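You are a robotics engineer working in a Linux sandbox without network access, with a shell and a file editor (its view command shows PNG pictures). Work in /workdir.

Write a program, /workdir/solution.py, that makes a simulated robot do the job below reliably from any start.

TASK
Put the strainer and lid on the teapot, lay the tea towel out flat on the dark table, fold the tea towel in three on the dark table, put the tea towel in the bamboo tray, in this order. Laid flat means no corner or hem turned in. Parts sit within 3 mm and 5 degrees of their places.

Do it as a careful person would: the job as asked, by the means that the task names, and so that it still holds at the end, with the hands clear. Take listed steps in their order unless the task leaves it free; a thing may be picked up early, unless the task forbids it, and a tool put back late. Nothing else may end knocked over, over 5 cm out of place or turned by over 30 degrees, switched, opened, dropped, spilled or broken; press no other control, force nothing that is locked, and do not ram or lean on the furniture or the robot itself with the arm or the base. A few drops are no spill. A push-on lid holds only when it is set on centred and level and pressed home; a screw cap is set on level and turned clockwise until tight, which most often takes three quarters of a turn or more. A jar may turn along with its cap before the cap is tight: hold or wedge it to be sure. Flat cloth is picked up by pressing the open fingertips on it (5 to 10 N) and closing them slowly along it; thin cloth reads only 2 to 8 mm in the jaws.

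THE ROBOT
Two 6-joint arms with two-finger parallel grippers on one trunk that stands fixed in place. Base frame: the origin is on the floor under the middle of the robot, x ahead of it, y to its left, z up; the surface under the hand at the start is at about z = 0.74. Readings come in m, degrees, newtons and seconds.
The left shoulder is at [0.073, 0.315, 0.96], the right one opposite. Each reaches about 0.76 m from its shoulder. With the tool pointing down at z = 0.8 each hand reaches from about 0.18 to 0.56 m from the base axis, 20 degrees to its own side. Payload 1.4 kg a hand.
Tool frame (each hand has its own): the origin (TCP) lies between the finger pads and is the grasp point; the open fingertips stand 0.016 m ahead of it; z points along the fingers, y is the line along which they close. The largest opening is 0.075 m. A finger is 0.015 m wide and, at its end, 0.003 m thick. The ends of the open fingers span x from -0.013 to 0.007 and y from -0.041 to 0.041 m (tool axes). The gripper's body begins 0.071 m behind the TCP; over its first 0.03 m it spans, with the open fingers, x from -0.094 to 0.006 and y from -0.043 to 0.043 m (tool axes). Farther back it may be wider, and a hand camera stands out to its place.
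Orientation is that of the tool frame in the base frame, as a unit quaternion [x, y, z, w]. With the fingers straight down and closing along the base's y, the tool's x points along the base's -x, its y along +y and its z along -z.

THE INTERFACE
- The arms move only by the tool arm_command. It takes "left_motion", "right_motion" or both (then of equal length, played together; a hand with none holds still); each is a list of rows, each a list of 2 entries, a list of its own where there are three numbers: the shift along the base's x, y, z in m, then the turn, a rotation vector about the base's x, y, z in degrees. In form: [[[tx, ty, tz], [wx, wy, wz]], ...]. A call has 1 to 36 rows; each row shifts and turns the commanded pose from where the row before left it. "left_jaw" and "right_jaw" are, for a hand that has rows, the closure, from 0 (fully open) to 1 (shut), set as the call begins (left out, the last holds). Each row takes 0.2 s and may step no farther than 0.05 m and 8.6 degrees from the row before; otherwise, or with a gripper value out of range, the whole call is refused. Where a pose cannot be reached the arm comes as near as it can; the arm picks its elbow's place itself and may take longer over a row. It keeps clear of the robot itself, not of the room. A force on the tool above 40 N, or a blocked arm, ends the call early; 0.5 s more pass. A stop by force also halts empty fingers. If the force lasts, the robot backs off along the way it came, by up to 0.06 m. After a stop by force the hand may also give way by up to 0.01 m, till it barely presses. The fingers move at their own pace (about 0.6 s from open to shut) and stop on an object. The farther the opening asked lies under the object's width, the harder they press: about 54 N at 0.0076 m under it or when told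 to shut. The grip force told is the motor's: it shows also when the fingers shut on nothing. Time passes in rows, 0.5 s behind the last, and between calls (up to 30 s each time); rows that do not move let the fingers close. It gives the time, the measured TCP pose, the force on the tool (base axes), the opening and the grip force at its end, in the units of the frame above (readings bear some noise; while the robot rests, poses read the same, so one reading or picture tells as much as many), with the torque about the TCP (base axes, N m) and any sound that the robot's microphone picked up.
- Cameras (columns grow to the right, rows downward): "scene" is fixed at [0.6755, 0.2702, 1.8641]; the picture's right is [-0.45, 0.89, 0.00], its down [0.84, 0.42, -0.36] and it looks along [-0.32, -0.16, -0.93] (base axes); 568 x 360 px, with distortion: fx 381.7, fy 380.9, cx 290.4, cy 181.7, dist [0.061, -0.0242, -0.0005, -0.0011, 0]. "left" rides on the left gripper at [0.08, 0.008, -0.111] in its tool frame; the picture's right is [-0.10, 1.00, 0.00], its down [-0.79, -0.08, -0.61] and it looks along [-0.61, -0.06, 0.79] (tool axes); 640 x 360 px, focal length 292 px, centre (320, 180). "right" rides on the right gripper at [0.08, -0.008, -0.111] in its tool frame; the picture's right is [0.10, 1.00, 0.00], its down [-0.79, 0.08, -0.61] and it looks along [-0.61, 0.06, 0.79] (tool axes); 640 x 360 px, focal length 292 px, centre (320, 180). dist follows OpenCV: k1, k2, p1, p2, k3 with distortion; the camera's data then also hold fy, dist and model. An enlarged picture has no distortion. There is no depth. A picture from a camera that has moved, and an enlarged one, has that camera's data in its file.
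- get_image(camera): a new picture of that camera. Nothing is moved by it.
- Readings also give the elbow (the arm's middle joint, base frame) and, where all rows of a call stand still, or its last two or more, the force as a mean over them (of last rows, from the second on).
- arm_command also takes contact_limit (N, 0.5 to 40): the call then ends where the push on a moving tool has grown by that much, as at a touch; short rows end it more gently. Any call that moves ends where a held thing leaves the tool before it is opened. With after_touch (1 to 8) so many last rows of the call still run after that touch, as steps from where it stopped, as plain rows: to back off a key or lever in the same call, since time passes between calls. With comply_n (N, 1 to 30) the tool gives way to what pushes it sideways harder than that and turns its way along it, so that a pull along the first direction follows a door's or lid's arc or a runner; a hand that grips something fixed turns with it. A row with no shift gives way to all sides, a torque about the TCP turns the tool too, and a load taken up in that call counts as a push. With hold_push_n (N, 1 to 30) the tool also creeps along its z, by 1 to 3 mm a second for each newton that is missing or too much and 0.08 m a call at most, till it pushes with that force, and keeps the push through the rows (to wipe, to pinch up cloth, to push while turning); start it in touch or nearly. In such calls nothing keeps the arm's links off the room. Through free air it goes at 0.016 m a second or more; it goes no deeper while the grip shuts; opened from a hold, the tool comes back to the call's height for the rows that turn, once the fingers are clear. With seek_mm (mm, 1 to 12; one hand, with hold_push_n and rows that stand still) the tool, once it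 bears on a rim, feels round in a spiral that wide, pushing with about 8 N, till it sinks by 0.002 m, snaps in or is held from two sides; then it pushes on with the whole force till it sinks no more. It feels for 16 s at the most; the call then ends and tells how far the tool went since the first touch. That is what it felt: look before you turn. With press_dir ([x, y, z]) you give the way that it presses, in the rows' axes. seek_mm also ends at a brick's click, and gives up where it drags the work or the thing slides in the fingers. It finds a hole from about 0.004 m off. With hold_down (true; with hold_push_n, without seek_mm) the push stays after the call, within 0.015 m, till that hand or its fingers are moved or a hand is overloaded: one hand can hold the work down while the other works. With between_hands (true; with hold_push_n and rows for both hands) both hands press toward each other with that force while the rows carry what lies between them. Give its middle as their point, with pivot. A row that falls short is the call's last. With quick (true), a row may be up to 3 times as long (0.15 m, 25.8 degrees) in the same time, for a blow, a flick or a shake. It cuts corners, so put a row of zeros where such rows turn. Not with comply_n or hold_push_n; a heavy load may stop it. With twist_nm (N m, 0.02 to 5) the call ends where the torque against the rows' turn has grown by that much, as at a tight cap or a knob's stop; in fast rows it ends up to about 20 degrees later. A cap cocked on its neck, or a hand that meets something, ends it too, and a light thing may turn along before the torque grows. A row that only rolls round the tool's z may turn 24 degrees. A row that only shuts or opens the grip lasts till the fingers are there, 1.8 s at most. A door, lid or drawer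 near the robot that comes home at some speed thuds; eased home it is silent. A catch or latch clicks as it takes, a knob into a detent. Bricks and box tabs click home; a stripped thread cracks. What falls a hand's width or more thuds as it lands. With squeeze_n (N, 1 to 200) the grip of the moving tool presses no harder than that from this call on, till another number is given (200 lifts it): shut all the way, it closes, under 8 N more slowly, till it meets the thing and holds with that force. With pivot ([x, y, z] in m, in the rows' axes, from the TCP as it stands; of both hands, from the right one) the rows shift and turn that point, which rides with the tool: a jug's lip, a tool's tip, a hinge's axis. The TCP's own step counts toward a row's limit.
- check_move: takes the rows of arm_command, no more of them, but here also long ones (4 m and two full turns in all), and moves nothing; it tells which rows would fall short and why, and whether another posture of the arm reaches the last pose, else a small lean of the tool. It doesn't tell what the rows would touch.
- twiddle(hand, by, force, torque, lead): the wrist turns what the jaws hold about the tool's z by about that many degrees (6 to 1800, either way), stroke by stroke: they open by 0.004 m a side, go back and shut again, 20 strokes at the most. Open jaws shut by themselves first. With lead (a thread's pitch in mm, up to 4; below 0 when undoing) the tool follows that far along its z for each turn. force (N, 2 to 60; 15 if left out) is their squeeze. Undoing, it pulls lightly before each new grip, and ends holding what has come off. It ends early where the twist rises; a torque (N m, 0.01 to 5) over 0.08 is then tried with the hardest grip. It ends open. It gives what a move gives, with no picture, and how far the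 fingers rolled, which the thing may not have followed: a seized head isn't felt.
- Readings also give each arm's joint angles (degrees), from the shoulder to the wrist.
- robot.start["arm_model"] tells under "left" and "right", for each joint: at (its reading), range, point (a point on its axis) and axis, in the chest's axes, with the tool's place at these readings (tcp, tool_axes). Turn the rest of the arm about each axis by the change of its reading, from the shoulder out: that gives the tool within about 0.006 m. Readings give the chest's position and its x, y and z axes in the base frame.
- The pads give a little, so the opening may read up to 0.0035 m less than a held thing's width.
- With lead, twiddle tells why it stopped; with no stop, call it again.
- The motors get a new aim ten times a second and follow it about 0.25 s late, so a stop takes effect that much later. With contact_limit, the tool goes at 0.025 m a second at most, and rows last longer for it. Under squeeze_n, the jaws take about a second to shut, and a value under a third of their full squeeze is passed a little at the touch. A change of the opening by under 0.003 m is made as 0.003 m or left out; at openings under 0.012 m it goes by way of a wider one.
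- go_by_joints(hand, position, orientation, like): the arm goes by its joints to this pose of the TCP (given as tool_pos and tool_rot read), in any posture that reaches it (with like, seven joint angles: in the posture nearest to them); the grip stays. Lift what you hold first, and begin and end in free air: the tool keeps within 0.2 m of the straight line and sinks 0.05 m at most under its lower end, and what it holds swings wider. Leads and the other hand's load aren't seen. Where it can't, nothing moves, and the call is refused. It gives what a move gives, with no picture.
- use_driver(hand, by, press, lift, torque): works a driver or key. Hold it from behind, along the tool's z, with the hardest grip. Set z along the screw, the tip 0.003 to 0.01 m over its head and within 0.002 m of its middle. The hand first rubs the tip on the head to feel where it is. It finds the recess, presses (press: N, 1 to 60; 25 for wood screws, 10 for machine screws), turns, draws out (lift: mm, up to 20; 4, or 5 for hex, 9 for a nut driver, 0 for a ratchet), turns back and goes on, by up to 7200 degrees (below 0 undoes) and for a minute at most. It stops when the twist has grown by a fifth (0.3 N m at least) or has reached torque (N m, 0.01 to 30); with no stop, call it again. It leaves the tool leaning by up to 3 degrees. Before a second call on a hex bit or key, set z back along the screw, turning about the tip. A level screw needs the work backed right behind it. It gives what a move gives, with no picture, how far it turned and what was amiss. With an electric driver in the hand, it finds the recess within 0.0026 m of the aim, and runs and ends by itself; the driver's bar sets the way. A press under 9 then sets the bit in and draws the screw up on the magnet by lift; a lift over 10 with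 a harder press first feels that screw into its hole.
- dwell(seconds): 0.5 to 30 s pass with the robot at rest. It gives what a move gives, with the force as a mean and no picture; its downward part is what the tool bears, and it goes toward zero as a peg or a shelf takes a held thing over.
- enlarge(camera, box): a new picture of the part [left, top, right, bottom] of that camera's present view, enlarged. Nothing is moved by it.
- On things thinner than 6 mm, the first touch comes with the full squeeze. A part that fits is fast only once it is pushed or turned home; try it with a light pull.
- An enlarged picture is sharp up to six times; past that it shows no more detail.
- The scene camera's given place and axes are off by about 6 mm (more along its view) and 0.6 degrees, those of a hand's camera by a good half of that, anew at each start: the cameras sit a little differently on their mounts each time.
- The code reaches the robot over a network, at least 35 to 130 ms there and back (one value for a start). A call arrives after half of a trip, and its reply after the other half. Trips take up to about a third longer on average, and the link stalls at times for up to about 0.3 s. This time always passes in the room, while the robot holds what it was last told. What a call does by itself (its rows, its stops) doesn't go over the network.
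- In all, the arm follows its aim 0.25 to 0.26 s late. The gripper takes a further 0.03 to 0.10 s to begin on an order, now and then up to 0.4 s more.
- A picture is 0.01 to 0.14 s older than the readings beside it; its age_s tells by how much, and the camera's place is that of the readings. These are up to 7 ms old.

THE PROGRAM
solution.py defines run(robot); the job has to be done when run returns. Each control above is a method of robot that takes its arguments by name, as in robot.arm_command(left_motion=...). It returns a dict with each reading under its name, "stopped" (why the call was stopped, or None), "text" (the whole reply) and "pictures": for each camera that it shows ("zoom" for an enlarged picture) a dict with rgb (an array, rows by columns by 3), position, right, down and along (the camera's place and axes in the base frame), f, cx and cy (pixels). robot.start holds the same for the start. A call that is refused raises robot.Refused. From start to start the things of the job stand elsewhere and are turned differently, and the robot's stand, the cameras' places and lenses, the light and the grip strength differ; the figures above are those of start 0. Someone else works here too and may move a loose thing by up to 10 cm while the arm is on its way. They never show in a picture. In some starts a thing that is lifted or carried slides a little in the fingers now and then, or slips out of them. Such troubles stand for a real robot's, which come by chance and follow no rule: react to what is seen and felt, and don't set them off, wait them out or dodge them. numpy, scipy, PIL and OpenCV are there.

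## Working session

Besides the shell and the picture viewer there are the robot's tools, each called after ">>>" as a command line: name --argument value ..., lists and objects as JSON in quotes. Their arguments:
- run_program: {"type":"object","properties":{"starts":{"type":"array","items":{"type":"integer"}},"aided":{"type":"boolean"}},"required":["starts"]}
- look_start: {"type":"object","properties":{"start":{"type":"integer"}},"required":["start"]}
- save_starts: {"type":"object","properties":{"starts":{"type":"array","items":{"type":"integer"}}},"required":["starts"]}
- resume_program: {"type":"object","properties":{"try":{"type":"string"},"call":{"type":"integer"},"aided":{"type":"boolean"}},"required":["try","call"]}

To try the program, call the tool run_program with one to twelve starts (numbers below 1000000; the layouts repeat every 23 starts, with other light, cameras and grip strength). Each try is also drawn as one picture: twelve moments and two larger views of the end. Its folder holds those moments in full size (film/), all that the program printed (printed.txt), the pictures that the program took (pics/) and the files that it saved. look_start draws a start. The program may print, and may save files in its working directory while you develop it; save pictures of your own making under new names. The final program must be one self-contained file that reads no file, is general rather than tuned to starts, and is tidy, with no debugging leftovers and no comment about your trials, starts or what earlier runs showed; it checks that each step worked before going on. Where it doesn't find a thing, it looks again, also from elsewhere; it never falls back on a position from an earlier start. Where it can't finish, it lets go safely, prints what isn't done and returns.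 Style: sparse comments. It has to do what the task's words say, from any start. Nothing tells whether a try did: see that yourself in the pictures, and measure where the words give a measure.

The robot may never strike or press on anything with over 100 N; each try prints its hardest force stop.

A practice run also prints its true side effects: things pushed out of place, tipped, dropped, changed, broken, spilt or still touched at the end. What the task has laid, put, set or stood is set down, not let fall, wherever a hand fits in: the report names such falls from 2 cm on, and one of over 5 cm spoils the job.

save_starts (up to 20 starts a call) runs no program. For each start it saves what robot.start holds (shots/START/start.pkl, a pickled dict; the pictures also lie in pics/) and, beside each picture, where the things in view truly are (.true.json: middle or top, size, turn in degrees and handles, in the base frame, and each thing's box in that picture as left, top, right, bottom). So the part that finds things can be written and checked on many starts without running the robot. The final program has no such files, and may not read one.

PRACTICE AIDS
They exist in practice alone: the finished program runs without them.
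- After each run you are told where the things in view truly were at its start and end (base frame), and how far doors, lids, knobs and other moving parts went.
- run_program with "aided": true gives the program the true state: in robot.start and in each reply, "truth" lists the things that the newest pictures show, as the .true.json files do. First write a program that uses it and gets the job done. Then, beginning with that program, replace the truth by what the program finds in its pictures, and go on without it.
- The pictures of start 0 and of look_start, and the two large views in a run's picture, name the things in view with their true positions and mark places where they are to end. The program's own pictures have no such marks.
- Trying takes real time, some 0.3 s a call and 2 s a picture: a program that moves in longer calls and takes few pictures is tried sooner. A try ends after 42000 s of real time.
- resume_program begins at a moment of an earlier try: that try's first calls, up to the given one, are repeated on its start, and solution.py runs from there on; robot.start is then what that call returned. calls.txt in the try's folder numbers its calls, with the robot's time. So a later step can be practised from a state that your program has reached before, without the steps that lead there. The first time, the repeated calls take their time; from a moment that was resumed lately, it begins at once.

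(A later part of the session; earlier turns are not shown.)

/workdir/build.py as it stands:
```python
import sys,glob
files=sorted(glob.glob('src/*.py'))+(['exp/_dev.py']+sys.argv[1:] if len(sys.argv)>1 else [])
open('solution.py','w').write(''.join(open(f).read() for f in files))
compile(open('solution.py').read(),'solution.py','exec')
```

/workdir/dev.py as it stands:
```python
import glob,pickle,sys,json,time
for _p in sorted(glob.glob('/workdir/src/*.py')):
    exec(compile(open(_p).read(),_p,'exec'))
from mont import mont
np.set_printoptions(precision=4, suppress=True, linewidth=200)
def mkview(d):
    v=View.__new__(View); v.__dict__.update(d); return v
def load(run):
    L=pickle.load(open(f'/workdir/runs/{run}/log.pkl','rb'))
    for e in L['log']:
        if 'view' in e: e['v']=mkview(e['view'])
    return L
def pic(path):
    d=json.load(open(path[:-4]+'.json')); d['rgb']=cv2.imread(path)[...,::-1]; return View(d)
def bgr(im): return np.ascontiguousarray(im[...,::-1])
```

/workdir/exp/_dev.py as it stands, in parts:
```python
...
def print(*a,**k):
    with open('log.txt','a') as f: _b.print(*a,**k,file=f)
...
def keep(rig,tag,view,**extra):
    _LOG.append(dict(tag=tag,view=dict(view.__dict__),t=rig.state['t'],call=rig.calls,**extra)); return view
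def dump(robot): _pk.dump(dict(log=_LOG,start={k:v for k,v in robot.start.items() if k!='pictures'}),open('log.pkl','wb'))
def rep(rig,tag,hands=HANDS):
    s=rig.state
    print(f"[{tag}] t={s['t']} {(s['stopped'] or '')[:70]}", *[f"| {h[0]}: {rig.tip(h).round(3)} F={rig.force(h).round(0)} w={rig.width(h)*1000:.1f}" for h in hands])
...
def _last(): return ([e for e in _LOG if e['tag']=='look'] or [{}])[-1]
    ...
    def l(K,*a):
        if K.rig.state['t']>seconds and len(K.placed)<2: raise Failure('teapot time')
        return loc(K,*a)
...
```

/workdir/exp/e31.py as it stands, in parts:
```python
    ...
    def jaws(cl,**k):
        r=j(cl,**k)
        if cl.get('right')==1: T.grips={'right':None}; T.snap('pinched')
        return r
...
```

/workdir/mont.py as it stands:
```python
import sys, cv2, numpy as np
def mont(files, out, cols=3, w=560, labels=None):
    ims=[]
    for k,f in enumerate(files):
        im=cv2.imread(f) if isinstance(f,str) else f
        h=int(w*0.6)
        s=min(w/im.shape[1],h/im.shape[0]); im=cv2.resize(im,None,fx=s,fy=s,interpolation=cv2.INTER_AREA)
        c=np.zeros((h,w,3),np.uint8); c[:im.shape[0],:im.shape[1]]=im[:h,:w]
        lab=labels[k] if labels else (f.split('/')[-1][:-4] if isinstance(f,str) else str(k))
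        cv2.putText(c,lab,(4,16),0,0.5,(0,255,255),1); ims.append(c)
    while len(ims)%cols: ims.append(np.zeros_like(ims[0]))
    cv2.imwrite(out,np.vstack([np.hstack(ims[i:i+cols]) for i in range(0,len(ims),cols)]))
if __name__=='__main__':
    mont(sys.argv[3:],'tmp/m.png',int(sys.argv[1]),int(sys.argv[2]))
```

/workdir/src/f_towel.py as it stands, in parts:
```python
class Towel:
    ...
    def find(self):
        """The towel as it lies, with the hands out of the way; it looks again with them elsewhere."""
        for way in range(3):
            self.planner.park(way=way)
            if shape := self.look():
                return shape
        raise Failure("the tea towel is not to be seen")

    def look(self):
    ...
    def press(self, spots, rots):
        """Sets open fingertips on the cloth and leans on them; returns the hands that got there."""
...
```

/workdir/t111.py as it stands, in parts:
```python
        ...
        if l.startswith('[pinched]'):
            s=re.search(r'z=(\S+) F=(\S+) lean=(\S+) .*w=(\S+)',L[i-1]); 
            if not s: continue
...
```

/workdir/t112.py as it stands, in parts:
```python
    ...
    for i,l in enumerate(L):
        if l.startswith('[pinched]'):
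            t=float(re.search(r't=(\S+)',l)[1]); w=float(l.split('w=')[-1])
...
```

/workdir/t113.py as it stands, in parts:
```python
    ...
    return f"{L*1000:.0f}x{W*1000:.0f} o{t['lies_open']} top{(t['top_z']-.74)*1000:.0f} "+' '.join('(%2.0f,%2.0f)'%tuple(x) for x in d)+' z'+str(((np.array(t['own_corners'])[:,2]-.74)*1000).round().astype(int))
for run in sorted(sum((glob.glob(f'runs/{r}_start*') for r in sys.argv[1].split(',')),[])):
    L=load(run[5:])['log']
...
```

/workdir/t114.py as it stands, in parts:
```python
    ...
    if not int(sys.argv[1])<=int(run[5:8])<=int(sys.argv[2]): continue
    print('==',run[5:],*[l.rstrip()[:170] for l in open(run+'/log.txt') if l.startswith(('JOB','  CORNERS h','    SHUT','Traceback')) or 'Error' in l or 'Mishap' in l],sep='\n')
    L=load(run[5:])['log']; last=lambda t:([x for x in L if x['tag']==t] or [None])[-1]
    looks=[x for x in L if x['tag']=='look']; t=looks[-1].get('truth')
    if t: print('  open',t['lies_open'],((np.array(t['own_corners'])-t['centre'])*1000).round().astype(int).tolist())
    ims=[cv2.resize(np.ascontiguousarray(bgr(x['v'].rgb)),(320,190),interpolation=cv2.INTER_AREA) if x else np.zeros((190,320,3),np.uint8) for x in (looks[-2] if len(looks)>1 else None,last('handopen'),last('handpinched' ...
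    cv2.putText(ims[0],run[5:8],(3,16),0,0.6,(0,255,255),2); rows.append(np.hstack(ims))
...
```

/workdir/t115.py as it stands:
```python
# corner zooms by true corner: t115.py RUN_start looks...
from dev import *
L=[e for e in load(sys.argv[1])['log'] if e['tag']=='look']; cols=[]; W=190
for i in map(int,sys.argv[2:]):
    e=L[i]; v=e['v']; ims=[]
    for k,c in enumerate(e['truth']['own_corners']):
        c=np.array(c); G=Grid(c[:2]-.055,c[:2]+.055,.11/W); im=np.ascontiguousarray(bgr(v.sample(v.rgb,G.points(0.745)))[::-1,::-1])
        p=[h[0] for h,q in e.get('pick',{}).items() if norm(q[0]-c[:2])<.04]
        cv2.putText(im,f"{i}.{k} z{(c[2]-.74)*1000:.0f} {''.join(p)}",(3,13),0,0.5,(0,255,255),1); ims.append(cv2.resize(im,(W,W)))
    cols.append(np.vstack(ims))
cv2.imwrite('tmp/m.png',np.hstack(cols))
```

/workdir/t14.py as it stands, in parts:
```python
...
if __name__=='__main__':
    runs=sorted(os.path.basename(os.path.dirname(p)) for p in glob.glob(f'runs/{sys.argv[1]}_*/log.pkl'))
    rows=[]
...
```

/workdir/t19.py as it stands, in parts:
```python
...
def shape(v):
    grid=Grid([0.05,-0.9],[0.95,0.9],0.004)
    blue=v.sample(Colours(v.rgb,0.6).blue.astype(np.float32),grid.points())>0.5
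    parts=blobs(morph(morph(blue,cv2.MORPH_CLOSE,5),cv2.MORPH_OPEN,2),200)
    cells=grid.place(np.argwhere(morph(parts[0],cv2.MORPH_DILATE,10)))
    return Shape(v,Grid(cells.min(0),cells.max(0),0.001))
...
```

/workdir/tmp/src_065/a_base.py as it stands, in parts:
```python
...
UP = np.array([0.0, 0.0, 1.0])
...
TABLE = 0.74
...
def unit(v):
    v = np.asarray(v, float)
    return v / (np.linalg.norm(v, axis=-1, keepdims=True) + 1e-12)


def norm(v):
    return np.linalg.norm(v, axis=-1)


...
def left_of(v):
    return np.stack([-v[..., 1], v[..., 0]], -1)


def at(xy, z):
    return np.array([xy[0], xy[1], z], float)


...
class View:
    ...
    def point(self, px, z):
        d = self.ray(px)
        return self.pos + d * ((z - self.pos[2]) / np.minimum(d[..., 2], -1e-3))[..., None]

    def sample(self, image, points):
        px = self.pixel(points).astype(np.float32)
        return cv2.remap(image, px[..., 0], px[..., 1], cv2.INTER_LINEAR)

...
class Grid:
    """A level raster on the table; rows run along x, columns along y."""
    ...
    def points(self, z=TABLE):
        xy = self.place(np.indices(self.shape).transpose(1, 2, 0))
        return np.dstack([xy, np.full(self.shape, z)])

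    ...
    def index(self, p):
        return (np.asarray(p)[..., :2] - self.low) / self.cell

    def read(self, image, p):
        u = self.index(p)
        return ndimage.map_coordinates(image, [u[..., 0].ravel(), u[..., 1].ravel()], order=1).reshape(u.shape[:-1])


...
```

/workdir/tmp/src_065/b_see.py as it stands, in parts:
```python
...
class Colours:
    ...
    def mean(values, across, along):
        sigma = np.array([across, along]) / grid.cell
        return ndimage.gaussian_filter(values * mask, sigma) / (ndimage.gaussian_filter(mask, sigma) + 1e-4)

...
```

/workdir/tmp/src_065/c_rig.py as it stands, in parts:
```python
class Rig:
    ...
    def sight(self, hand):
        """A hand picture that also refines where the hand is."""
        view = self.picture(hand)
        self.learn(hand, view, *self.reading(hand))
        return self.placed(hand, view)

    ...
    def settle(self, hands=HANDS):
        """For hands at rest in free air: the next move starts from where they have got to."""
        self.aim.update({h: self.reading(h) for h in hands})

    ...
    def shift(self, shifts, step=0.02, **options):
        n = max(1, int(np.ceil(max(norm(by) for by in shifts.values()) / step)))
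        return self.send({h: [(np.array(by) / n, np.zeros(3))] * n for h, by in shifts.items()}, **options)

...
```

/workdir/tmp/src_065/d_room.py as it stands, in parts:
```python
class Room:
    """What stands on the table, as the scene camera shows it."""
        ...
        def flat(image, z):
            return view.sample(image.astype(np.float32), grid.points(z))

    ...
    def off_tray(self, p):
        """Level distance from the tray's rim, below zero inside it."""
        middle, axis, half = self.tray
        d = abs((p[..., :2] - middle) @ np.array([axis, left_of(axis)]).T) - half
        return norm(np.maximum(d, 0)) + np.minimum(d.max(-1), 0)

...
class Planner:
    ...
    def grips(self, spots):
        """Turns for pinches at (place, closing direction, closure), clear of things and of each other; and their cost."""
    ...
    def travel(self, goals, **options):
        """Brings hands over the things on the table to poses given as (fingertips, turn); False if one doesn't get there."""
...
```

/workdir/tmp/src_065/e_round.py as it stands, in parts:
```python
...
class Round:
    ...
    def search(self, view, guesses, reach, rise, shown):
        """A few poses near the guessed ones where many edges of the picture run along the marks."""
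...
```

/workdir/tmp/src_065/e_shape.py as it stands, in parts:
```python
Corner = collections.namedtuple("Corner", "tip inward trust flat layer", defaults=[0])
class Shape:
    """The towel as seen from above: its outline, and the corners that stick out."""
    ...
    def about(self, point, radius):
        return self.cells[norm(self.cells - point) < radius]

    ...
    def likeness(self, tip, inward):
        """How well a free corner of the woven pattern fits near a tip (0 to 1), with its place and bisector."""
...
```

```bash
cd /workdir
cat > exp/e32.py <<'EOF'
def true_corners(T):
    T.find(); return np.array(_last()['truth']['own_corners'])
def iron(T,hand,spot,across,c0=.9,c1=.15,steps=1,push=None,extra=0):
    rig=T.rig; spots={hand:(spot,across,c0)}; rots=T.planner.grips(spots)[0]; T.corners={hand:Corner(spot,across,1,False)}
    T.planner.travel({hand:(at(spot,T.HOVER),rots[hand])},jaws={hand:c0}); rig.sight(hand); T.press(spots,rots)
    if extra: rig.shift({hand:-extra*UP})
    keep(rig,'handa',rig.look(hand,[160,90,480,270])); rep(rig,'pressed',[hand])
    for c in np.linspace(c0,c1,steps+1)[1:]: rig.jaws({hand:c},rows=2); rep(rig,'opened',[hand])
    keep(rig,'handb',rig.look(hand,[160,90,480,270]))
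    rig.settle([hand]); rig.shift({hand:.05*UP})
def curls(T,ways):
    for k,inx,iny,ang,o in ways:
        c=true_corners(T); a=unit((c[0]-c[1])[:2]); b=left_of(a)*np.sign(left_of(a)@(c[2]-c[1])[:2])
        if k==3: a,b=-a,-b
        print('IRON',k,inx,iny,ang,o,c[k])
        iron(T,'left' if k==1 else 'right',c[k,:2]+inx*a+iny*b,unit(np.cos(np.radians(ang))*a+np.sin(np.radians(ang))*b),**o)
FIRST=71; S='070_start418'
JOBS=[(S,'curls',dict(ways=[(1,.022,.025,0,{}),(3,.025,.025,0,{}),(1,.022,.022,45,{}),(1,.018,.04,0,dict(steps=3)),(3,.02,.02,45,dict(steps=3))]))]
EOF
python3 build.py exp/_res.py exp/_stow.py exp/e32.py; cat > t116.py <<'EOF'
# all hand pictures and corner zooms of a resumed run
from dev import *
import glob
run=glob.glob(f'runs/{sys.argv[1]}_*')[0]; L=load(run[5:])['log']; W=220; cols=[]; hand=[]
print(*[l.rstrip()[:170] for l in open(run+'/log.txt') if not l.startswith(('LOOK','    truth'))],sep='\n')
def col(e,hand):
    v=e['v']; ims=[cv2.resize(np.ascontiguousarray(bgr(x['v'].rgb))[:,80:-80],(W,W*3//4),interpolation=cv2.INTER_AREA) for x in hand[-2:]]
    ims=[np.zeros((W*3//4,W,3),np.uint8)]*(2-len(ims))+ims
    for k in (1,3):
        c=np.array(e['truth']['own_corners'][k]); G=Grid(c[:2]-.06,c[:2]+.06,.12/W); im=np.ascontiguousarray(bgr(v.sample(v.rgb,G.points(0.745)))[::-1,::-1])
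        cv2.putText(im,f"{k} z{(c[2]-.74)*1000:.0f}",(3,13),0,0.5,(0,255,255),1); ims.append(cv2.resize(im,(W,W)))
    return np.vstack(ims)
for e in L:
    if e['tag'].startswith('hand'): hand.append(e)
    if e['tag']=='look': cols.append(col(e,hand)); hand=[]
cv2.imwrite('tmp/m.png',np.hstack(cols))
EOF
```

```text
(no output)
```

>>> resume_program --try "runs/070_start418" --call 321 --aided true

```text
start 418: the program ran to its end; ended at 675 s after 80 calls; force stops 0; side effects: none; picture: runs/072_start418/film.png
truly, at the start (base frame, m): teapot middle [0.627, 0.152, 0.778], turned -147.0 degrees; tea strainer middle [0.264, 0.209, 0.77], turned -7.0 degrees; teapot lid middle [0.258, 0.448, 0.757], turned 89.0 degrees; tea towel middle [0.482, -0.056, 0.765], its own corners [[0.423, 0.041, 0.741], [0.407, -0.034, 0.741], [0.576, -0.152, 0.741], [0.44, -0.115, 0.756]], 18% lying open; dark table top [0.485, 0.0, 0.74], turned -90.0 degrees; towel tray top [0.41, -0.36, 0.746], turned -90.0 degrees; bamboo tray middle [0.41, -0.36, 0.751], turned -90.0 degrees
truly, at the end (base frame, m): teapot middle [0.627, 0.152, 0.778], turned -147.0 degrees; tea strainer middle [0.627, 0.15, 0.796], turned 89.0 degrees; teapot lid middle [0.626, 0.151, 0.836], turned -46.0 degrees; tea towel middle [0.392, 0.078, 0.744], its own corners [[0.545, -0.047, 0.749], [0.503, 0.236, 0.741], [0.284, 0.192, 0.741], [0.304, -0.064, 0.762]], 57% lying open; dark table top [0.485, 0.0, 0.74], turned -90.0 degrees; towel tray top [0.41, -0.36, 0.746], turned -90.0 degrees; bamboo tray middle [0.41, -0.36, 0.751], turned -90.0 degrees
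```

```bash
cd /workdir; python3 t116.py 071
```

```text
Traceback (most recent call last):
  File "/workdir/t116.py", line 4, in <module>
    run=glob.glob(f'runs/{sys.argv[1]}_*')[0]; L=load(run[5:])['log']; W=220; cols=[]; hand=[]
        ~~~~~~~~~~~~~~~~~~~~~~~~~~~~~~~~~~^^^
IndexError: list index out of range
```

View /workdir/tmp/m.png

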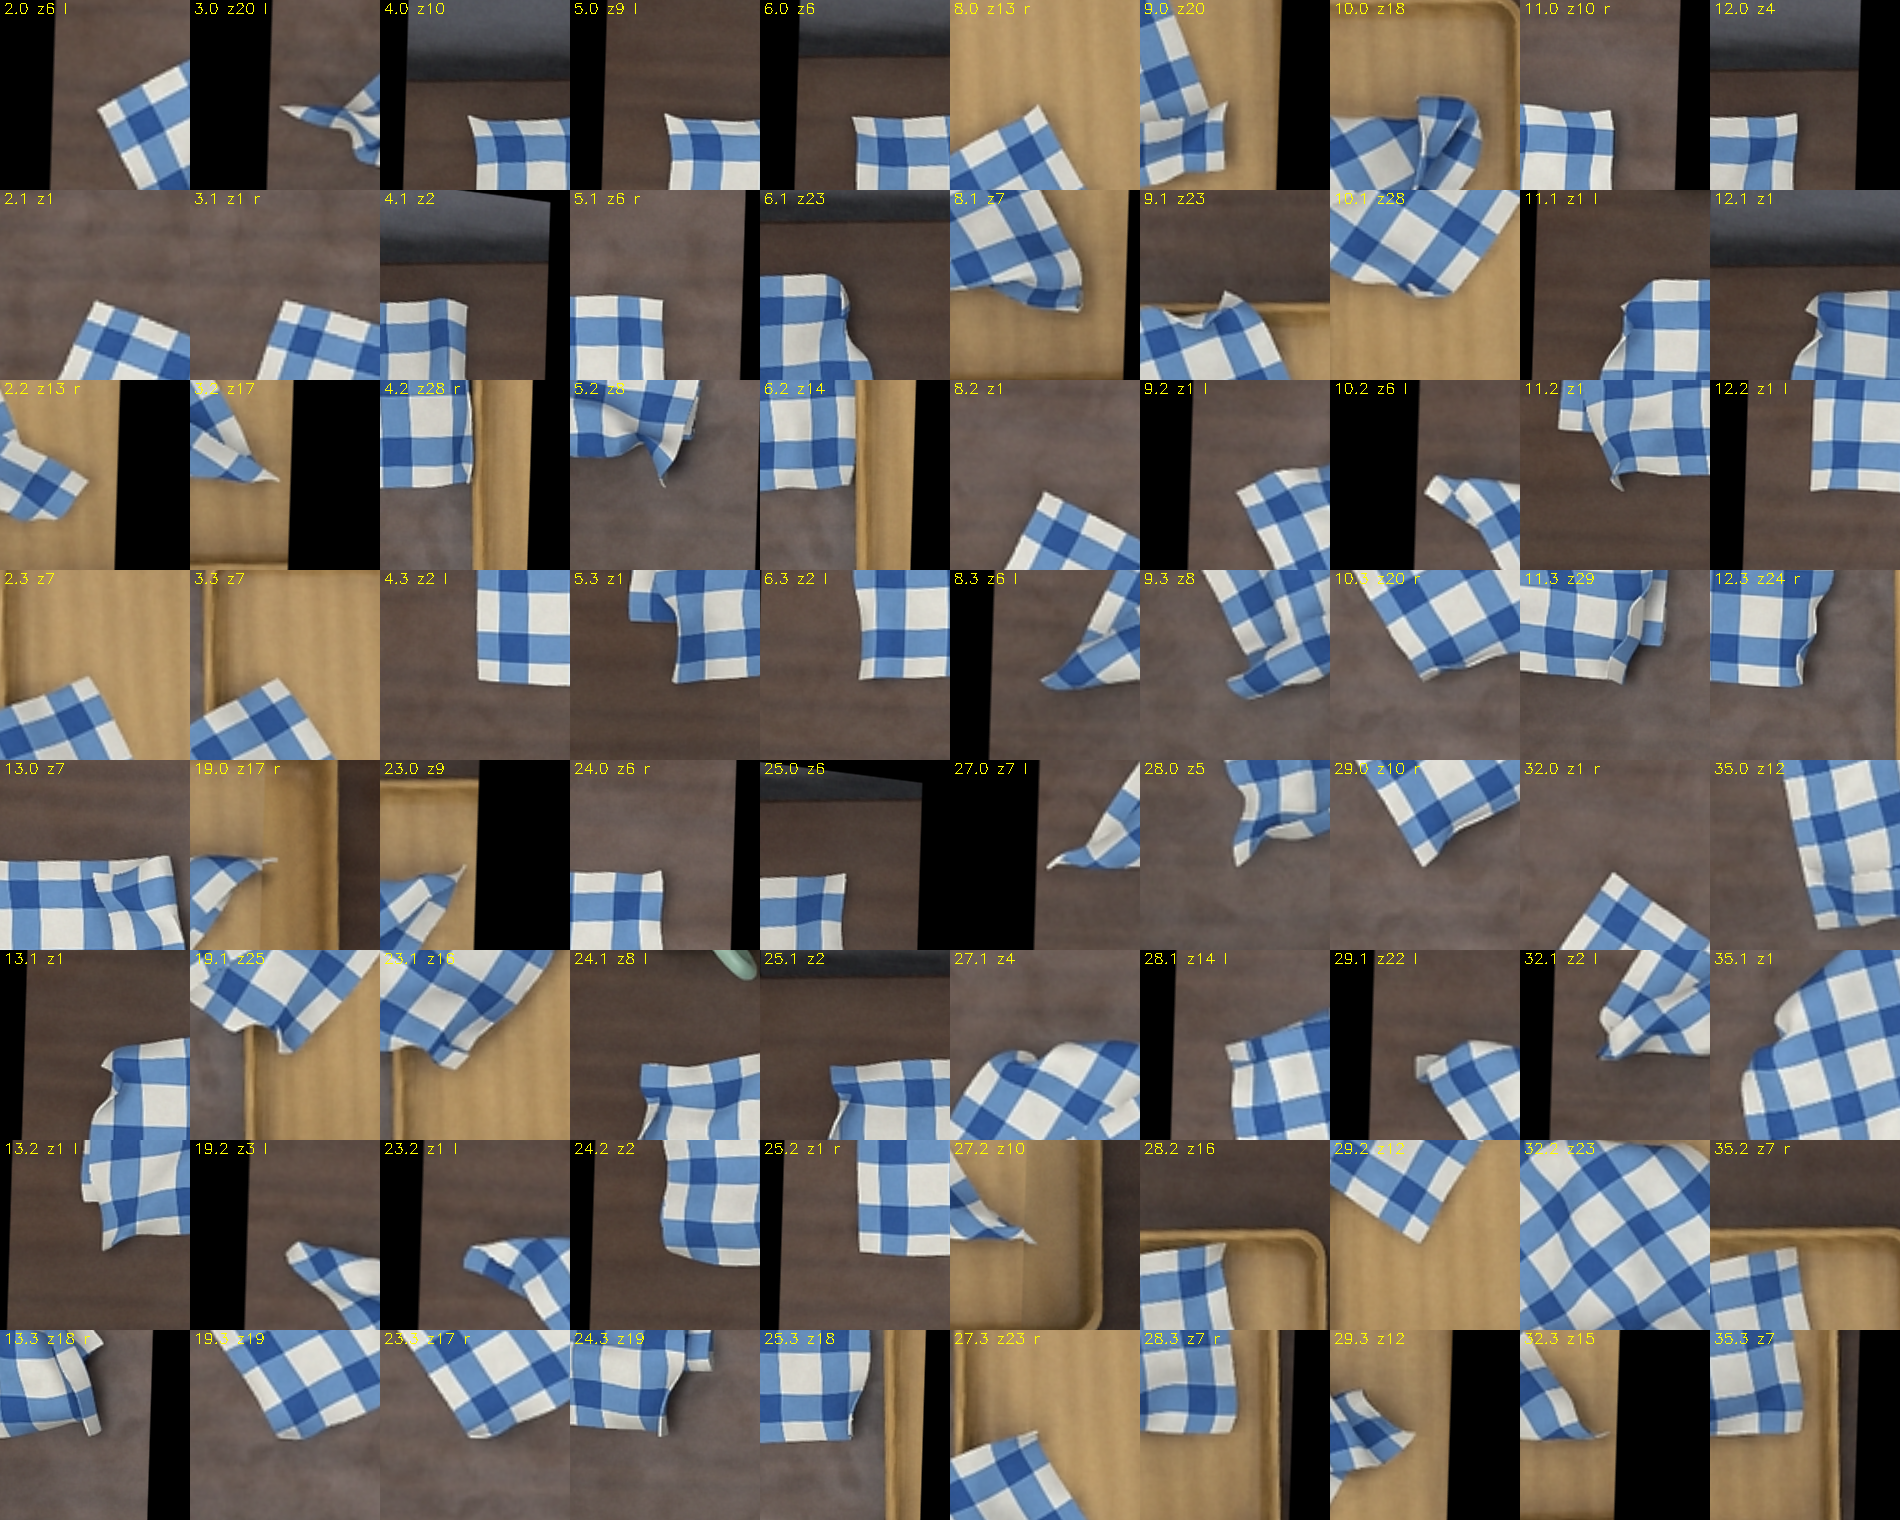

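```bash
cd /workdir; python3 t116.py 072
```

```text
JOB 0 ('070_start418', 'curls', {'ways': [(1, 0.022, 0.025, 0, {}), (3, 0.025, 0.025, 0, {}), (1, 0.022, 0.022, 45, {}), (1, 0.018, 0.04, 0, {'steps': 3}), (3, 0.02, 0.02
IRON 1 0.022 0.025 0 {} [0.509 0.198 0.741]
[pressed] t=597.5  | l: [0.484 0.177 0.737] F=[ 3. -1. 11.] w=7.3
[opened] t=603.9  | l: [0.484 0.177 0.739] F=[-1.  0.  1.] w=64.0
IRON 3 0.025 0.025 0 {} [ 0.295 -0.044  0.771]
[pressed] t=617.1  | r: [ 0.318 -0.017  0.738] F=[ 4.  3. 10.] w=6.6
[opened] t=618.6  | r: [ 0.318 -0.008  0.739] F=[-0.  1. 10.] w=64.0
IRON 1 0.022 0.022 45 {} [0.5   0.214 0.741]
[pressed] t=632.2  | l: [0.48  0.19  0.736] F=[ 5. -1. 11.] w=6.8
[opened] t=634.3  | l: [0.478 0.189 0.739] F=[-0.  0.  1.] w=63.4
IRON 1 0.018 0.04 0 {'steps': 3} [0.513 0.232 0.741]
[pressed] t=647.5  | l: [0.476 0.208 0.737] F=[ 2. -1. 10.] w=7.9
[opened] t=649.2  | l: [0.476 0.208 0.739] F=[ 0. -0.  1.] w=26.0
[opened] t=650.4  | l: [0.476 0.208 0.739] F=[-0. -0.  1.] w=44.9
[opened] t=651.6  | l: [0.476 0.208 0.739] F=[ 0. -0.  1.] w=63.8
IRON 3 0.02 0.02 45 {'steps': 3} [ 0.317 -0.046  0.763]
[pressed] t=664.7  | r: [ 0.334 -0.021  0.739] F=[4. 2. 9.] w=6.6
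[opened] t=666.0  | r: [ 0.338 -0.016  0.739] F=[2. 1. 9.] w=26.4
[opened] t=667.3  | r: [ 0.342 -0.012  0.74 ] F=[1. 1. 9.] w=44.4
[opened] t=668.5  | r: [ 0.343 -0.01   0.741] F=[1. 1. 9.] w=63.1
```

View /workdir/tmp/m.png

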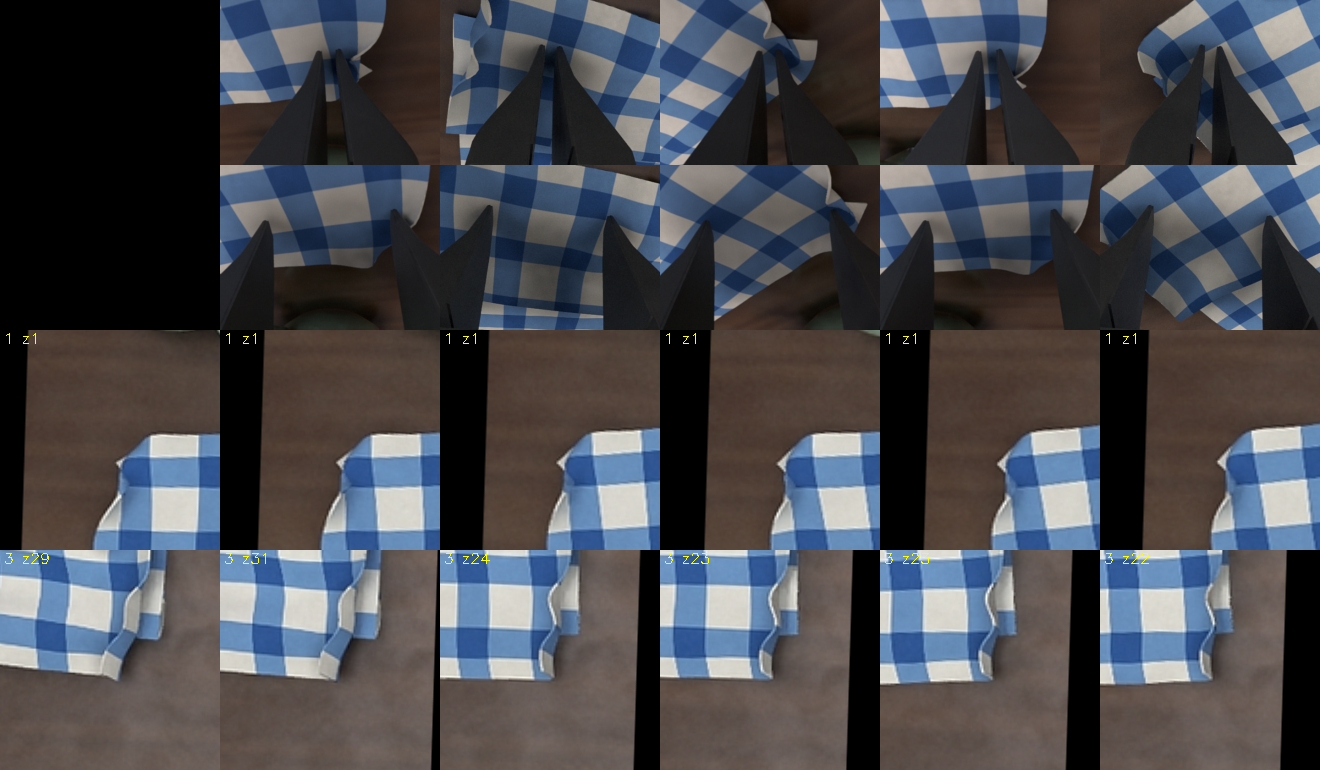

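```bash
cd /workdir
cat > t117.py <<'EOF'
# per-look, per-true-corner likeness + pinch history -> tmp/hist.pkl
from dev import *
import glob,re,os
H=pickle.load(open('tmp/hist.pkl','rb')) if os.path.exists('tmp/hist.pkl') else {}
for run in sorted(sum((glob.glob(f'runs/{r}_start*') for r in sys.argv[1].split(',')),[])):
    if run in H or not os.path.exists(run+'/log.pkl'): continue
    L=[e for e in load(run[5:])['log'] if e['tag']=='look']; shuts={}; i=None
    for l in open(run+'/log.txt'):
        if l.startswith('LOOK') and l.split()[1].isdigit(): i=int(l.split()[1])
        if 'SHUT' in l and i is not None and '(' in l: shuts.setdefault(i,[]).append((l.split()[1],float(re.search(r' w=(\S+)',l)[1]),eval(l[l.index('('):]),float(re.search(r'lean=(\S+)',l)[1]),float(re.search(r'F=(\S+)',l)[1])))
    rows=[]
    for i,e in enumerate(L):
        t=e.get('truth')
        if not t: rows.append(None); continue
        v=e['v']; c=v.point(np.array(v.rgb.shape[1::-1])/2,TABLE)[:2]; s=Shape(v,Grid(c-.33,c+.33,.001)); C=np.array(t['own_corners']); like=[]
        for k in range(4):
            q=s.outline[norm(s.outline-C[k,:2]).argmin()]
            if norm(q-C[k,:2])>.03: like.append(0); continue
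            near=s.outline[norm(s.outline-C[k,:2])<.03]; inw=unit(s.about(q,.04).mean(0)-q); q=near[(near@inw).argmin()]
            like.append(s.likeness(q,unit(s.about(q,.03).mean(0)-q))[0])
        picks={}
        for h,p in e.get('pick',{}).items():
            k=norm(C[:,:2]-p[0]).argmin()
            if norm(C[k,:2]-p[0])<.03: picks[k]=(h,[x[1:] for x in shuts.get(i,[]) if x[0]==h[0]])
        rows.append(dict(like=like,z=C[:,2],picks=picks,did=e.get('did',''),area=s.area,flat=s.flat(),open=t['lies_open']))
    H[run]=rows; pickle.dump(H,open('tmp/hist.pkl','wb')); print(run,len(rows),flush=True)
EOF
timeout 560 python3 t117.py 070,044,043,032,031 | tr '\n' ' '
```

```text
runs/031_start322 8 runs/031_start323 8 runs/031_start325 10 runs/031_start326 11 runs/031_start328 9 runs/031_start330 12 runs/031_start334 10 runs/031_start335 12 runs/031_start337 11 runs/031_start339 10 runs/031_start342 12 runs/031_start343 12 runs/032_start322 6 runs/032_start323 15 runs/032_start325 15 runs/032_start326 15 runs/032_start334 15 runs/032_start337 10 runs/032_start351 16 runs/032_start353 6 runs/032_start356 6 runs/032_start362 14 runs/032_start365 15 runs/032_start366 14 runs/043_start369 12 runs/043_start371 13 runs/043_start372 35 runs/043_start375 14 runs/043_start376 15 runs/043_start379 6 runs/043_start380 32 runs/043_start383 16 runs/043_start385 25 runs/043_start388 24 runs/043_start389 16 runs/043_start390 16 runs/044_start391 10 runs/044_start393 17 runs/044_start396 10 runs/044_start397 47 runs/044_start400 11 runs/044_start401 8 runs/044_start404 8 runs/044_start405 8 runs/044_start407 9 runs/044_start409 11 runs/044_start410 26 runs/044_start411 33 runs/070_start415 18 runs/070_start417 14 runs/070_start418 62 runs/070_start420 10 runs/070_start421 8 runs/070_start425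 8 runs/070_start426 10 runs/070_start429 14 runs/070_start431 8 runs/070_start434 9 runs/070_start435 32 runs/070_start436 28 
```

```bash
cd /workdir; cat > t118.py <<'EOF'
import pickle,collections,numpy as np
H=pickle.load(open('tmp/hist.pkl','rb')); T=collections.defaultdict(lambda:[0,0,0]); M=collections.defaultdict(lambda:[0,0])
for run,R in H.items():
    for i,r in enumerate(R):
        if not r: continue
        for k,(h,tries) in r['picks'].items():
            if not tries: continue
            clean=r['like'][k]>.9
            for w,kind,lean,F in tries:
                m=M[(k%2,clean,kind[1],)]; m[0]+=1; m[1]+=w<1.35
            # outcome: is the corner clean at the next open lay?
            nxt=[q for q in R[i+1:i+3] if q and q['area']>.105]
            did='A' if 'lay_flat' in r['did'] else 'S' if 'lay_end' in r['did'] else 'o'
            if not nxt or did=='o' or (did=='A' and nxt[0] is not R[i+1]): continue
            t=T[(did,k%2,'clean' if clean else 'rough',tuple(x[1][1] for x in tries))]; t[0]+=1; t[1]+=nxt[0]['like'][k]<.88; t[2]+=nxt[0]['like'][k]<.8
print('step parity state tries: n, like<.88, like<.8')
for k in sorted(T): print(k,T[k])
print('parity clean angle: n, misses')
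for k in sorted(M): print(k,M[k])
EOF
python3 t118.py
```

```text
step parity state tries: n, like<.88, like<.8
('A', np.int64(0), 'clean', (65,)) [1, 1, 1]
('A', np.int64(0), 'clean', (65, 45, 90)) [1, 0, 0]
('A', np.int64(0), 'clean', (90,)) [73, 9, 3]
('A', np.int64(0), 'clean', (90, 65)) [3, 0, 0]
('A', np.int64(0), 'clean', (90, 65, 45)) [1, 0, 0]
('A', np.int64(0), 'clean', (90, 90)) [1, 0, 0]
('A', np.int64(0), 'rough', (90,)) [44, 10, 9]
('A', np.int64(0), 'rough', (90, 90)) [2, 1, 0]
('A', np.int64(1), 'clean', (65,)) [1, 0, 0]
('A', np.int64(1), 'clean', (90,)) [41, 11, 3]
('A', np.int64(1), 'clean', (90, 65)) [39, 5, 3]
('A', np.int64(1), 'clean', (90, 65, 45)) [4, 2, 2]
('A', np.int64(1), 'clean', (90, 65, 45, 90)) [1, 0, 0]
('A', np.int64(1), 'clean', (90, 90)) [2, 1, 1]
('A', np.int64(1), 'rough', (90,)) [27, 21, 13]
('A', np.int64(1), 'rough', (90, 65)) [1, 0, 0]
('A', np.int64(1), 'rough', (90, 90)) [8, 5, 4]
('A', np.int64(1), 'rough', (90, 90, 0)) [2, 1, 1]
('S', np.int64(0), 'clean', (90,)) [44, 2, 0]
('S', np.int64(0), 'clean', (90, 65)) [1, 0, 0]
('S', np.int64(0), 'rough', (90,)) [20, 0, 0]
('S', np.int64(1), 'clean', (90,)) [29, 2, 2]
('S', np.int64(1), 'clean', (90, 65)) [10, 0, 0]
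('S', np.int64(1), 'clean', (90, 65, 45)) [1, 0, 0]
('S', np.int64(1), 'clean', (90, 65, 45, 90)) [1, 1, 0]
('S', np.int64(1), 'rough', (90,)) [18, 8, 3]
('S', np.int64(1), 'rough', (90, 90)) [6, 3, 1]
parity clean angle: n, misses
(np.int64(0), False, 0) [4, 4]
(np.int64(0), False, 60) [3, 1]
(np.int64(0), False, 90) [356, 13]
(np.int64(0), True, 45) [8, 7]
(np.int64(0), True, 65) [24, 8]
(np.int64(0), True, 90) [349, 28]
(np.int64(1), False, 0) [8, 3]
(np.int64(1), False, 45) [1, 0]
(np.int64(1), False, 60) [3, 2]
(np.int64(1), False, 65) [2, 1]
(np.int64(1), False, 90) [190, 40]
(np.int64(1), True, 45) [25, 8]
(np.int64(1), True, 65) [123, 24]
(np.int64(1), True, 90) [279, 126]
```

```bash
cd /workdir; python3 - <<'EOF'
s=open('exp/e32.py').read()
s=s[:s.index('FIRST=')]+'''FIRST=73; S='070_start418'
JOBS=[(S,'curls',dict(ways=[(1,.008,.02,90,dict(c0=.55,extra=.01)),(1,.012,.022,70,dict(c0=.5,extra=.02)),(1,.022,.008,0,dict(c0=.55,extra=.015)),(3,.006,.025,90,dict(c0=.5,extra=.015)),(1,.012,.012,135,dict(c0=.7,extra=.015)),(1,.005,.015,90,dict(c0=.95,extra=.02))]))]
'''
open('exp/e32.py','w').write(s)
EOF
python3 build.py exp/_res.py exp/_stow.py exp/e32.py
```

```text
(no output)
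```

>>> resume_program --try "runs/070_start418" --call 321 --aided true

```text
start 418: the program ran to its end; ended at 675 s after 76 calls; force stops 0; side effects: none; picture: runs/073_start418/film.png
truly, at the start (base frame, m): teapot middle [0.627, 0.152, 0.778], turned -147.0 degrees; tea strainer middle [0.264, 0.209, 0.77], turned -7.0 degrees; teapot lid middle [0.258, 0.448, 0.757], turned 89.0 degrees; tea towel middle [0.482, -0.056, 0.765], its own corners [[0.423, 0.041, 0.741], [0.407, -0.034, 0.741], [0.576, -0.152, 0.741], [0.44, -0.115, 0.756]], 18% lying open; dark table top [0.485, 0.0, 0.74], turned -90.0 degrees; towel tray top [0.41, -0.36, 0.746], turned -90.0 degrees; bamboo tray middle [0.41, -0.36, 0.751], turned -90.0 degrees
truly, at the end (base frame, m): teapot middle [0.627, 0.152, 0.778], turned -147.0 degrees; tea strainer middle [0.627, 0.15, 0.796], turned 89.0 degrees; teapot lid middle [0.626, 0.151, 0.836], turned -46.0 degrees; tea towel middle [0.38, 0.066, 0.744], its own corners [[0.52, -0.072, 0.75], [0.488, 0.208, 0.741], [0.281, 0.185, 0.741], [0.281, -0.06, 0.765]], 54% lying open; dark table top [0.485, 0.0, 0.74], turned -90.0 degrees; towel tray top [0.41, -0.36, 0.746], turned -90.0 degrees; bamboo tray middle [0.41, -0.36, 0.751], turned -90.0 degrees
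```

```bash
cd /workdir; python3 t116.py $(ls runs | tail -1 | cut -c1-3)
```

```text
JOB 0 ('070_start418', 'curls', {'ways': [(1, 0.008, 0.02, 90, {'c0': 0.55, 'extra': 0.01}), (1, 0.012, 0.022, 70, {'c0': 0.5, 'extra': 0.02}), (1, 0.022, 0.008, 0, {'c0'
IRON 1 0.008 0.02 90 {'c0': 0.55, 'extra': 0.01} [0.509 0.198 0.741]
[pressed] t=580.5  | l: [0.489 0.189 0.737] F=[ 1.  0. 14.] w=34.1
[opened] t=582.4  | l: [0.493 0.189 0.741] F=[ 3. -1.  1.] w=63.8
IRON 1 0.012 0.022 70 {'c0': 0.5, 'extra': 0.02} [0.504 0.201 0.741]
[pressed] t=598.5  | l: [0.483 0.187 0.736] F=[-9.  3. 19.] w=38.1
[opened] t=600.6  | l: [0.482 0.188 0.74 ] F=[-1.  0.  2.] w=63.8
IRON 1 0.022 0.008 0 {'c0': 0.55, 'extra': 0.015} [0.498 0.201 0.741]
[pressed] t=615.3  | l: [0.499 0.179 0.738] F=[-5.  1. 17.] w=33.9
[opened] t=616.6  | l: [0.503 0.171 0.739] F=[-5.  0. 16.] w=63.8
IRON 3 0.006 0.025 90 {'c0': 0.5, 'extra': 0.015} [ 0.286 -0.05   0.77 ]
[pressed] t=632.5  | r: [ 0.313 -0.042  0.738] F=[-0.  1. 19.] w=37.4
[opened] t=633.9  | r: [ 0.321 -0.04   0.739] F=[ 2.  1. 17.] w=63.1
IRON 1 0.012 0.012 135 {'c0': 0.7, 'extra': 0.015} [0.503 0.21  0.741]
[pressed] t=649.4  | l: [0.49  0.196 0.736] F=[ 2.  0. 14.] w=22.4
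[opened] t=651.6  | l: [0.489 0.197 0.74 ] F=[-2.  1. -0.] w=63.6
IRON 1 0.005 0.015 90 {'c0': 0.95, 'extra': 0.02} [0.502 0.209 0.741]
[pressed] t=666.4  | l: [0.49  0.202 0.735] F=[-5.  1. 17.] w=3.1
[opened] t=668.7  | l: [0.491 0.202 0.741] F=[ 0. -0. -0.] w=63.4
```

View /workdir/tmp/m.png

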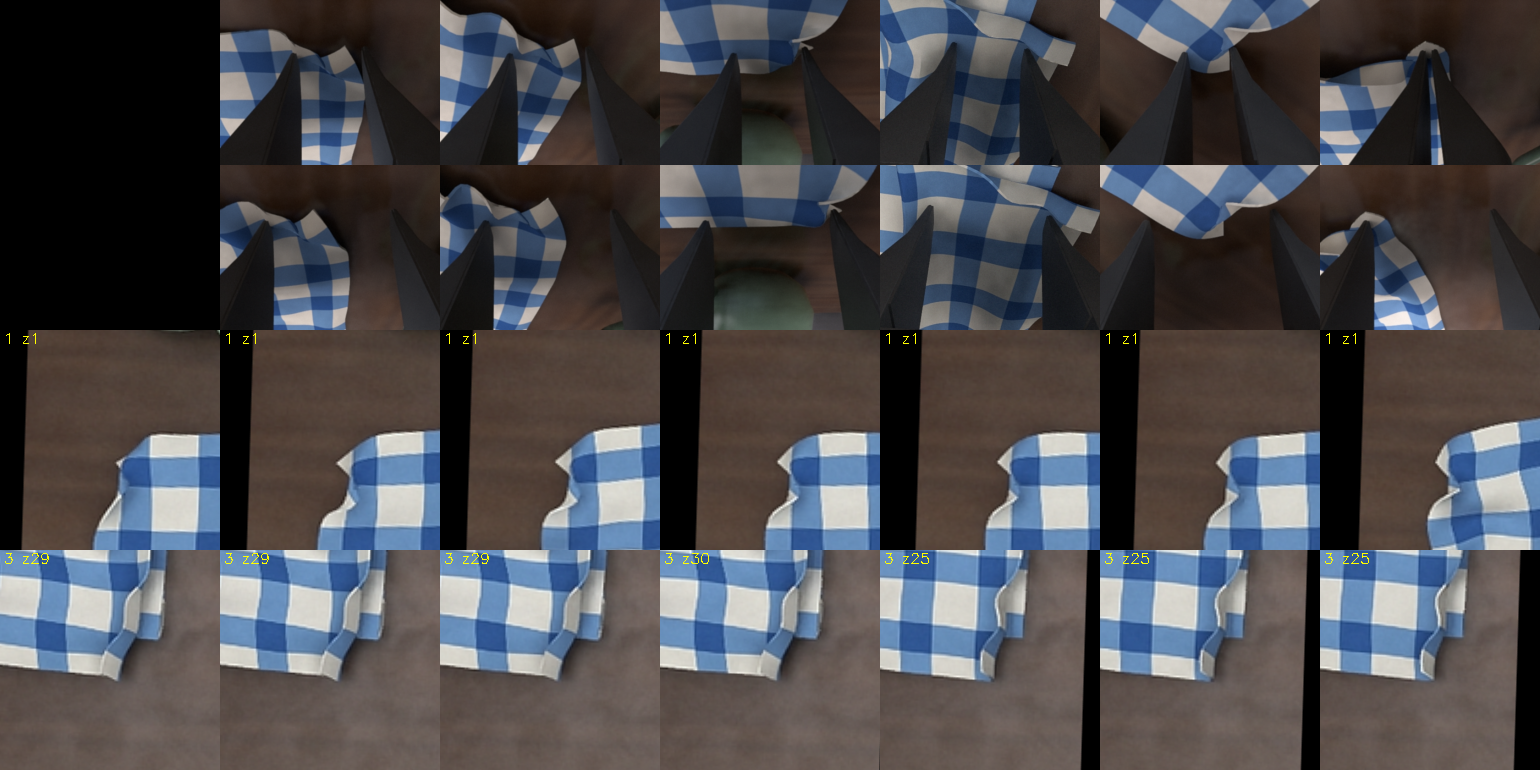

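```bash
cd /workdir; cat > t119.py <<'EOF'
# hand pictures of all scoops, with the true corners after
from dev import *
import glob,re
ims=[]
for run in sorted(sum((glob.glob(f'runs/{r}_start*') for r in sys.argv[1].split(',')),[])):
    L=load(run[5:])['log']; ws=[float(l.split('w=')[-1]) for l in open(run+'/log.txt') if l.startswith('[pinched]')]; n=0
    for i,e in enumerate(L):
        if e['tag']=='handpinched':
            before=[x for x in L[:i] if x['tag']=='look'][-1]; after=[x for x in L[i:] if x['tag']=='look'][0]; t=after.get('truth') or {}
            went=any(x['tag']=='~hung' for x in L[i:L.index(after)] ) if 0 else after['t']-e['t']>14
            room=Room(); room.__dict__.update(before['room']); C=np.array(before['truth']['own_corners']); gap=room.off_tray(C[np.argsort(C[:,1])[:2]].mean(0))
            im=cv2.resize(np.ascontiguousarray(bgr(e['v'].rgb))[:,100:-140],(266,240),interpolation=cv2.INTER_AREA)
            cv2.putText(im,f"{run[-3:]} w{ws[n]} g{gap*1000:.0f} {'GO '+str(t.get('lies_open')) if went else ''}",(3,234),0,0.55,(0,255,255),2); ims.append(im); n+=1
N=7; cv2.imwrite('tmp/m.png',np.vstack([np.hstack((ims[i:i+N]+[0*ims[0]]*N)[:N]) for i in range(0,len(ims),N)]))
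EOF
python3 t119.py 070; awk '/w=4.1\/|w=4.3\//{c++} {print}' runs/070_start435/moves.txt | grep -B7 -m1 "r tip.*w=4.1/5" | cut -c1-140
```

```text
417 t=741 n=18 | l tip=[0.184 0.537 0.967] lag=[3. 1. 3.] z=[ 0. -0. -1.] F=[2. 2. 2.] w=52.8/0 | r tip=[ 0.186 -0.54   0.967] lag=[1. 2. 2.
420 t=745 n=13 | r tip=[ 0.519 -0.308  0.838] lag=[-10.  -0.   6.] z=[-0.   0.6 -0.8] F=[ 5. -1. -3.] w=44.7/0 
422 t=747 n=2 | r tip=[ 0.5   -0.305  0.795] lag=[ 10.  -3. -13.] z=[-0.1  0.6 -0.8] F=[-4.  2.  3.] w=44.7/0 
423 t=749 n=7 | r tip=[ 0.509 -0.309  0.751] lag=[-0.  0. -5.] z=[-0.1  0.6 -0.8] F=[-7.  2.  4.] w=44.4/0 
424 t=751 n=7 | r tip=[ 0.511 -0.293  0.753] lag=[-7. 17. -7.] z=[-0.1  0.7 -0.7] F=[-6. -0.  6.] w=44.7/0 
425 t=753 n=9 | r tip=[ 0.511 -0.287  0.737] lag=[-16.  17. -19.] z=[ 0.   0.1 -1. ] F=[ 5. -2. 10.] w=44.9/1 
426 t=755 n=2 | r tip=[ 0.511 -0.284  0.736] lag=[-15.  14. -18.] z=[ 0.   0.1 -1. ] F=[ 2. -3. 10.] w=4.3/54 
429 t=757 n=7 | r tip=[ 0.499 -0.247  0.928] lag=[ 1.  2. 12.] z=[ 0.3  0.2 -1. ] F=[10.  1.  1.] w=4.1/54 
```

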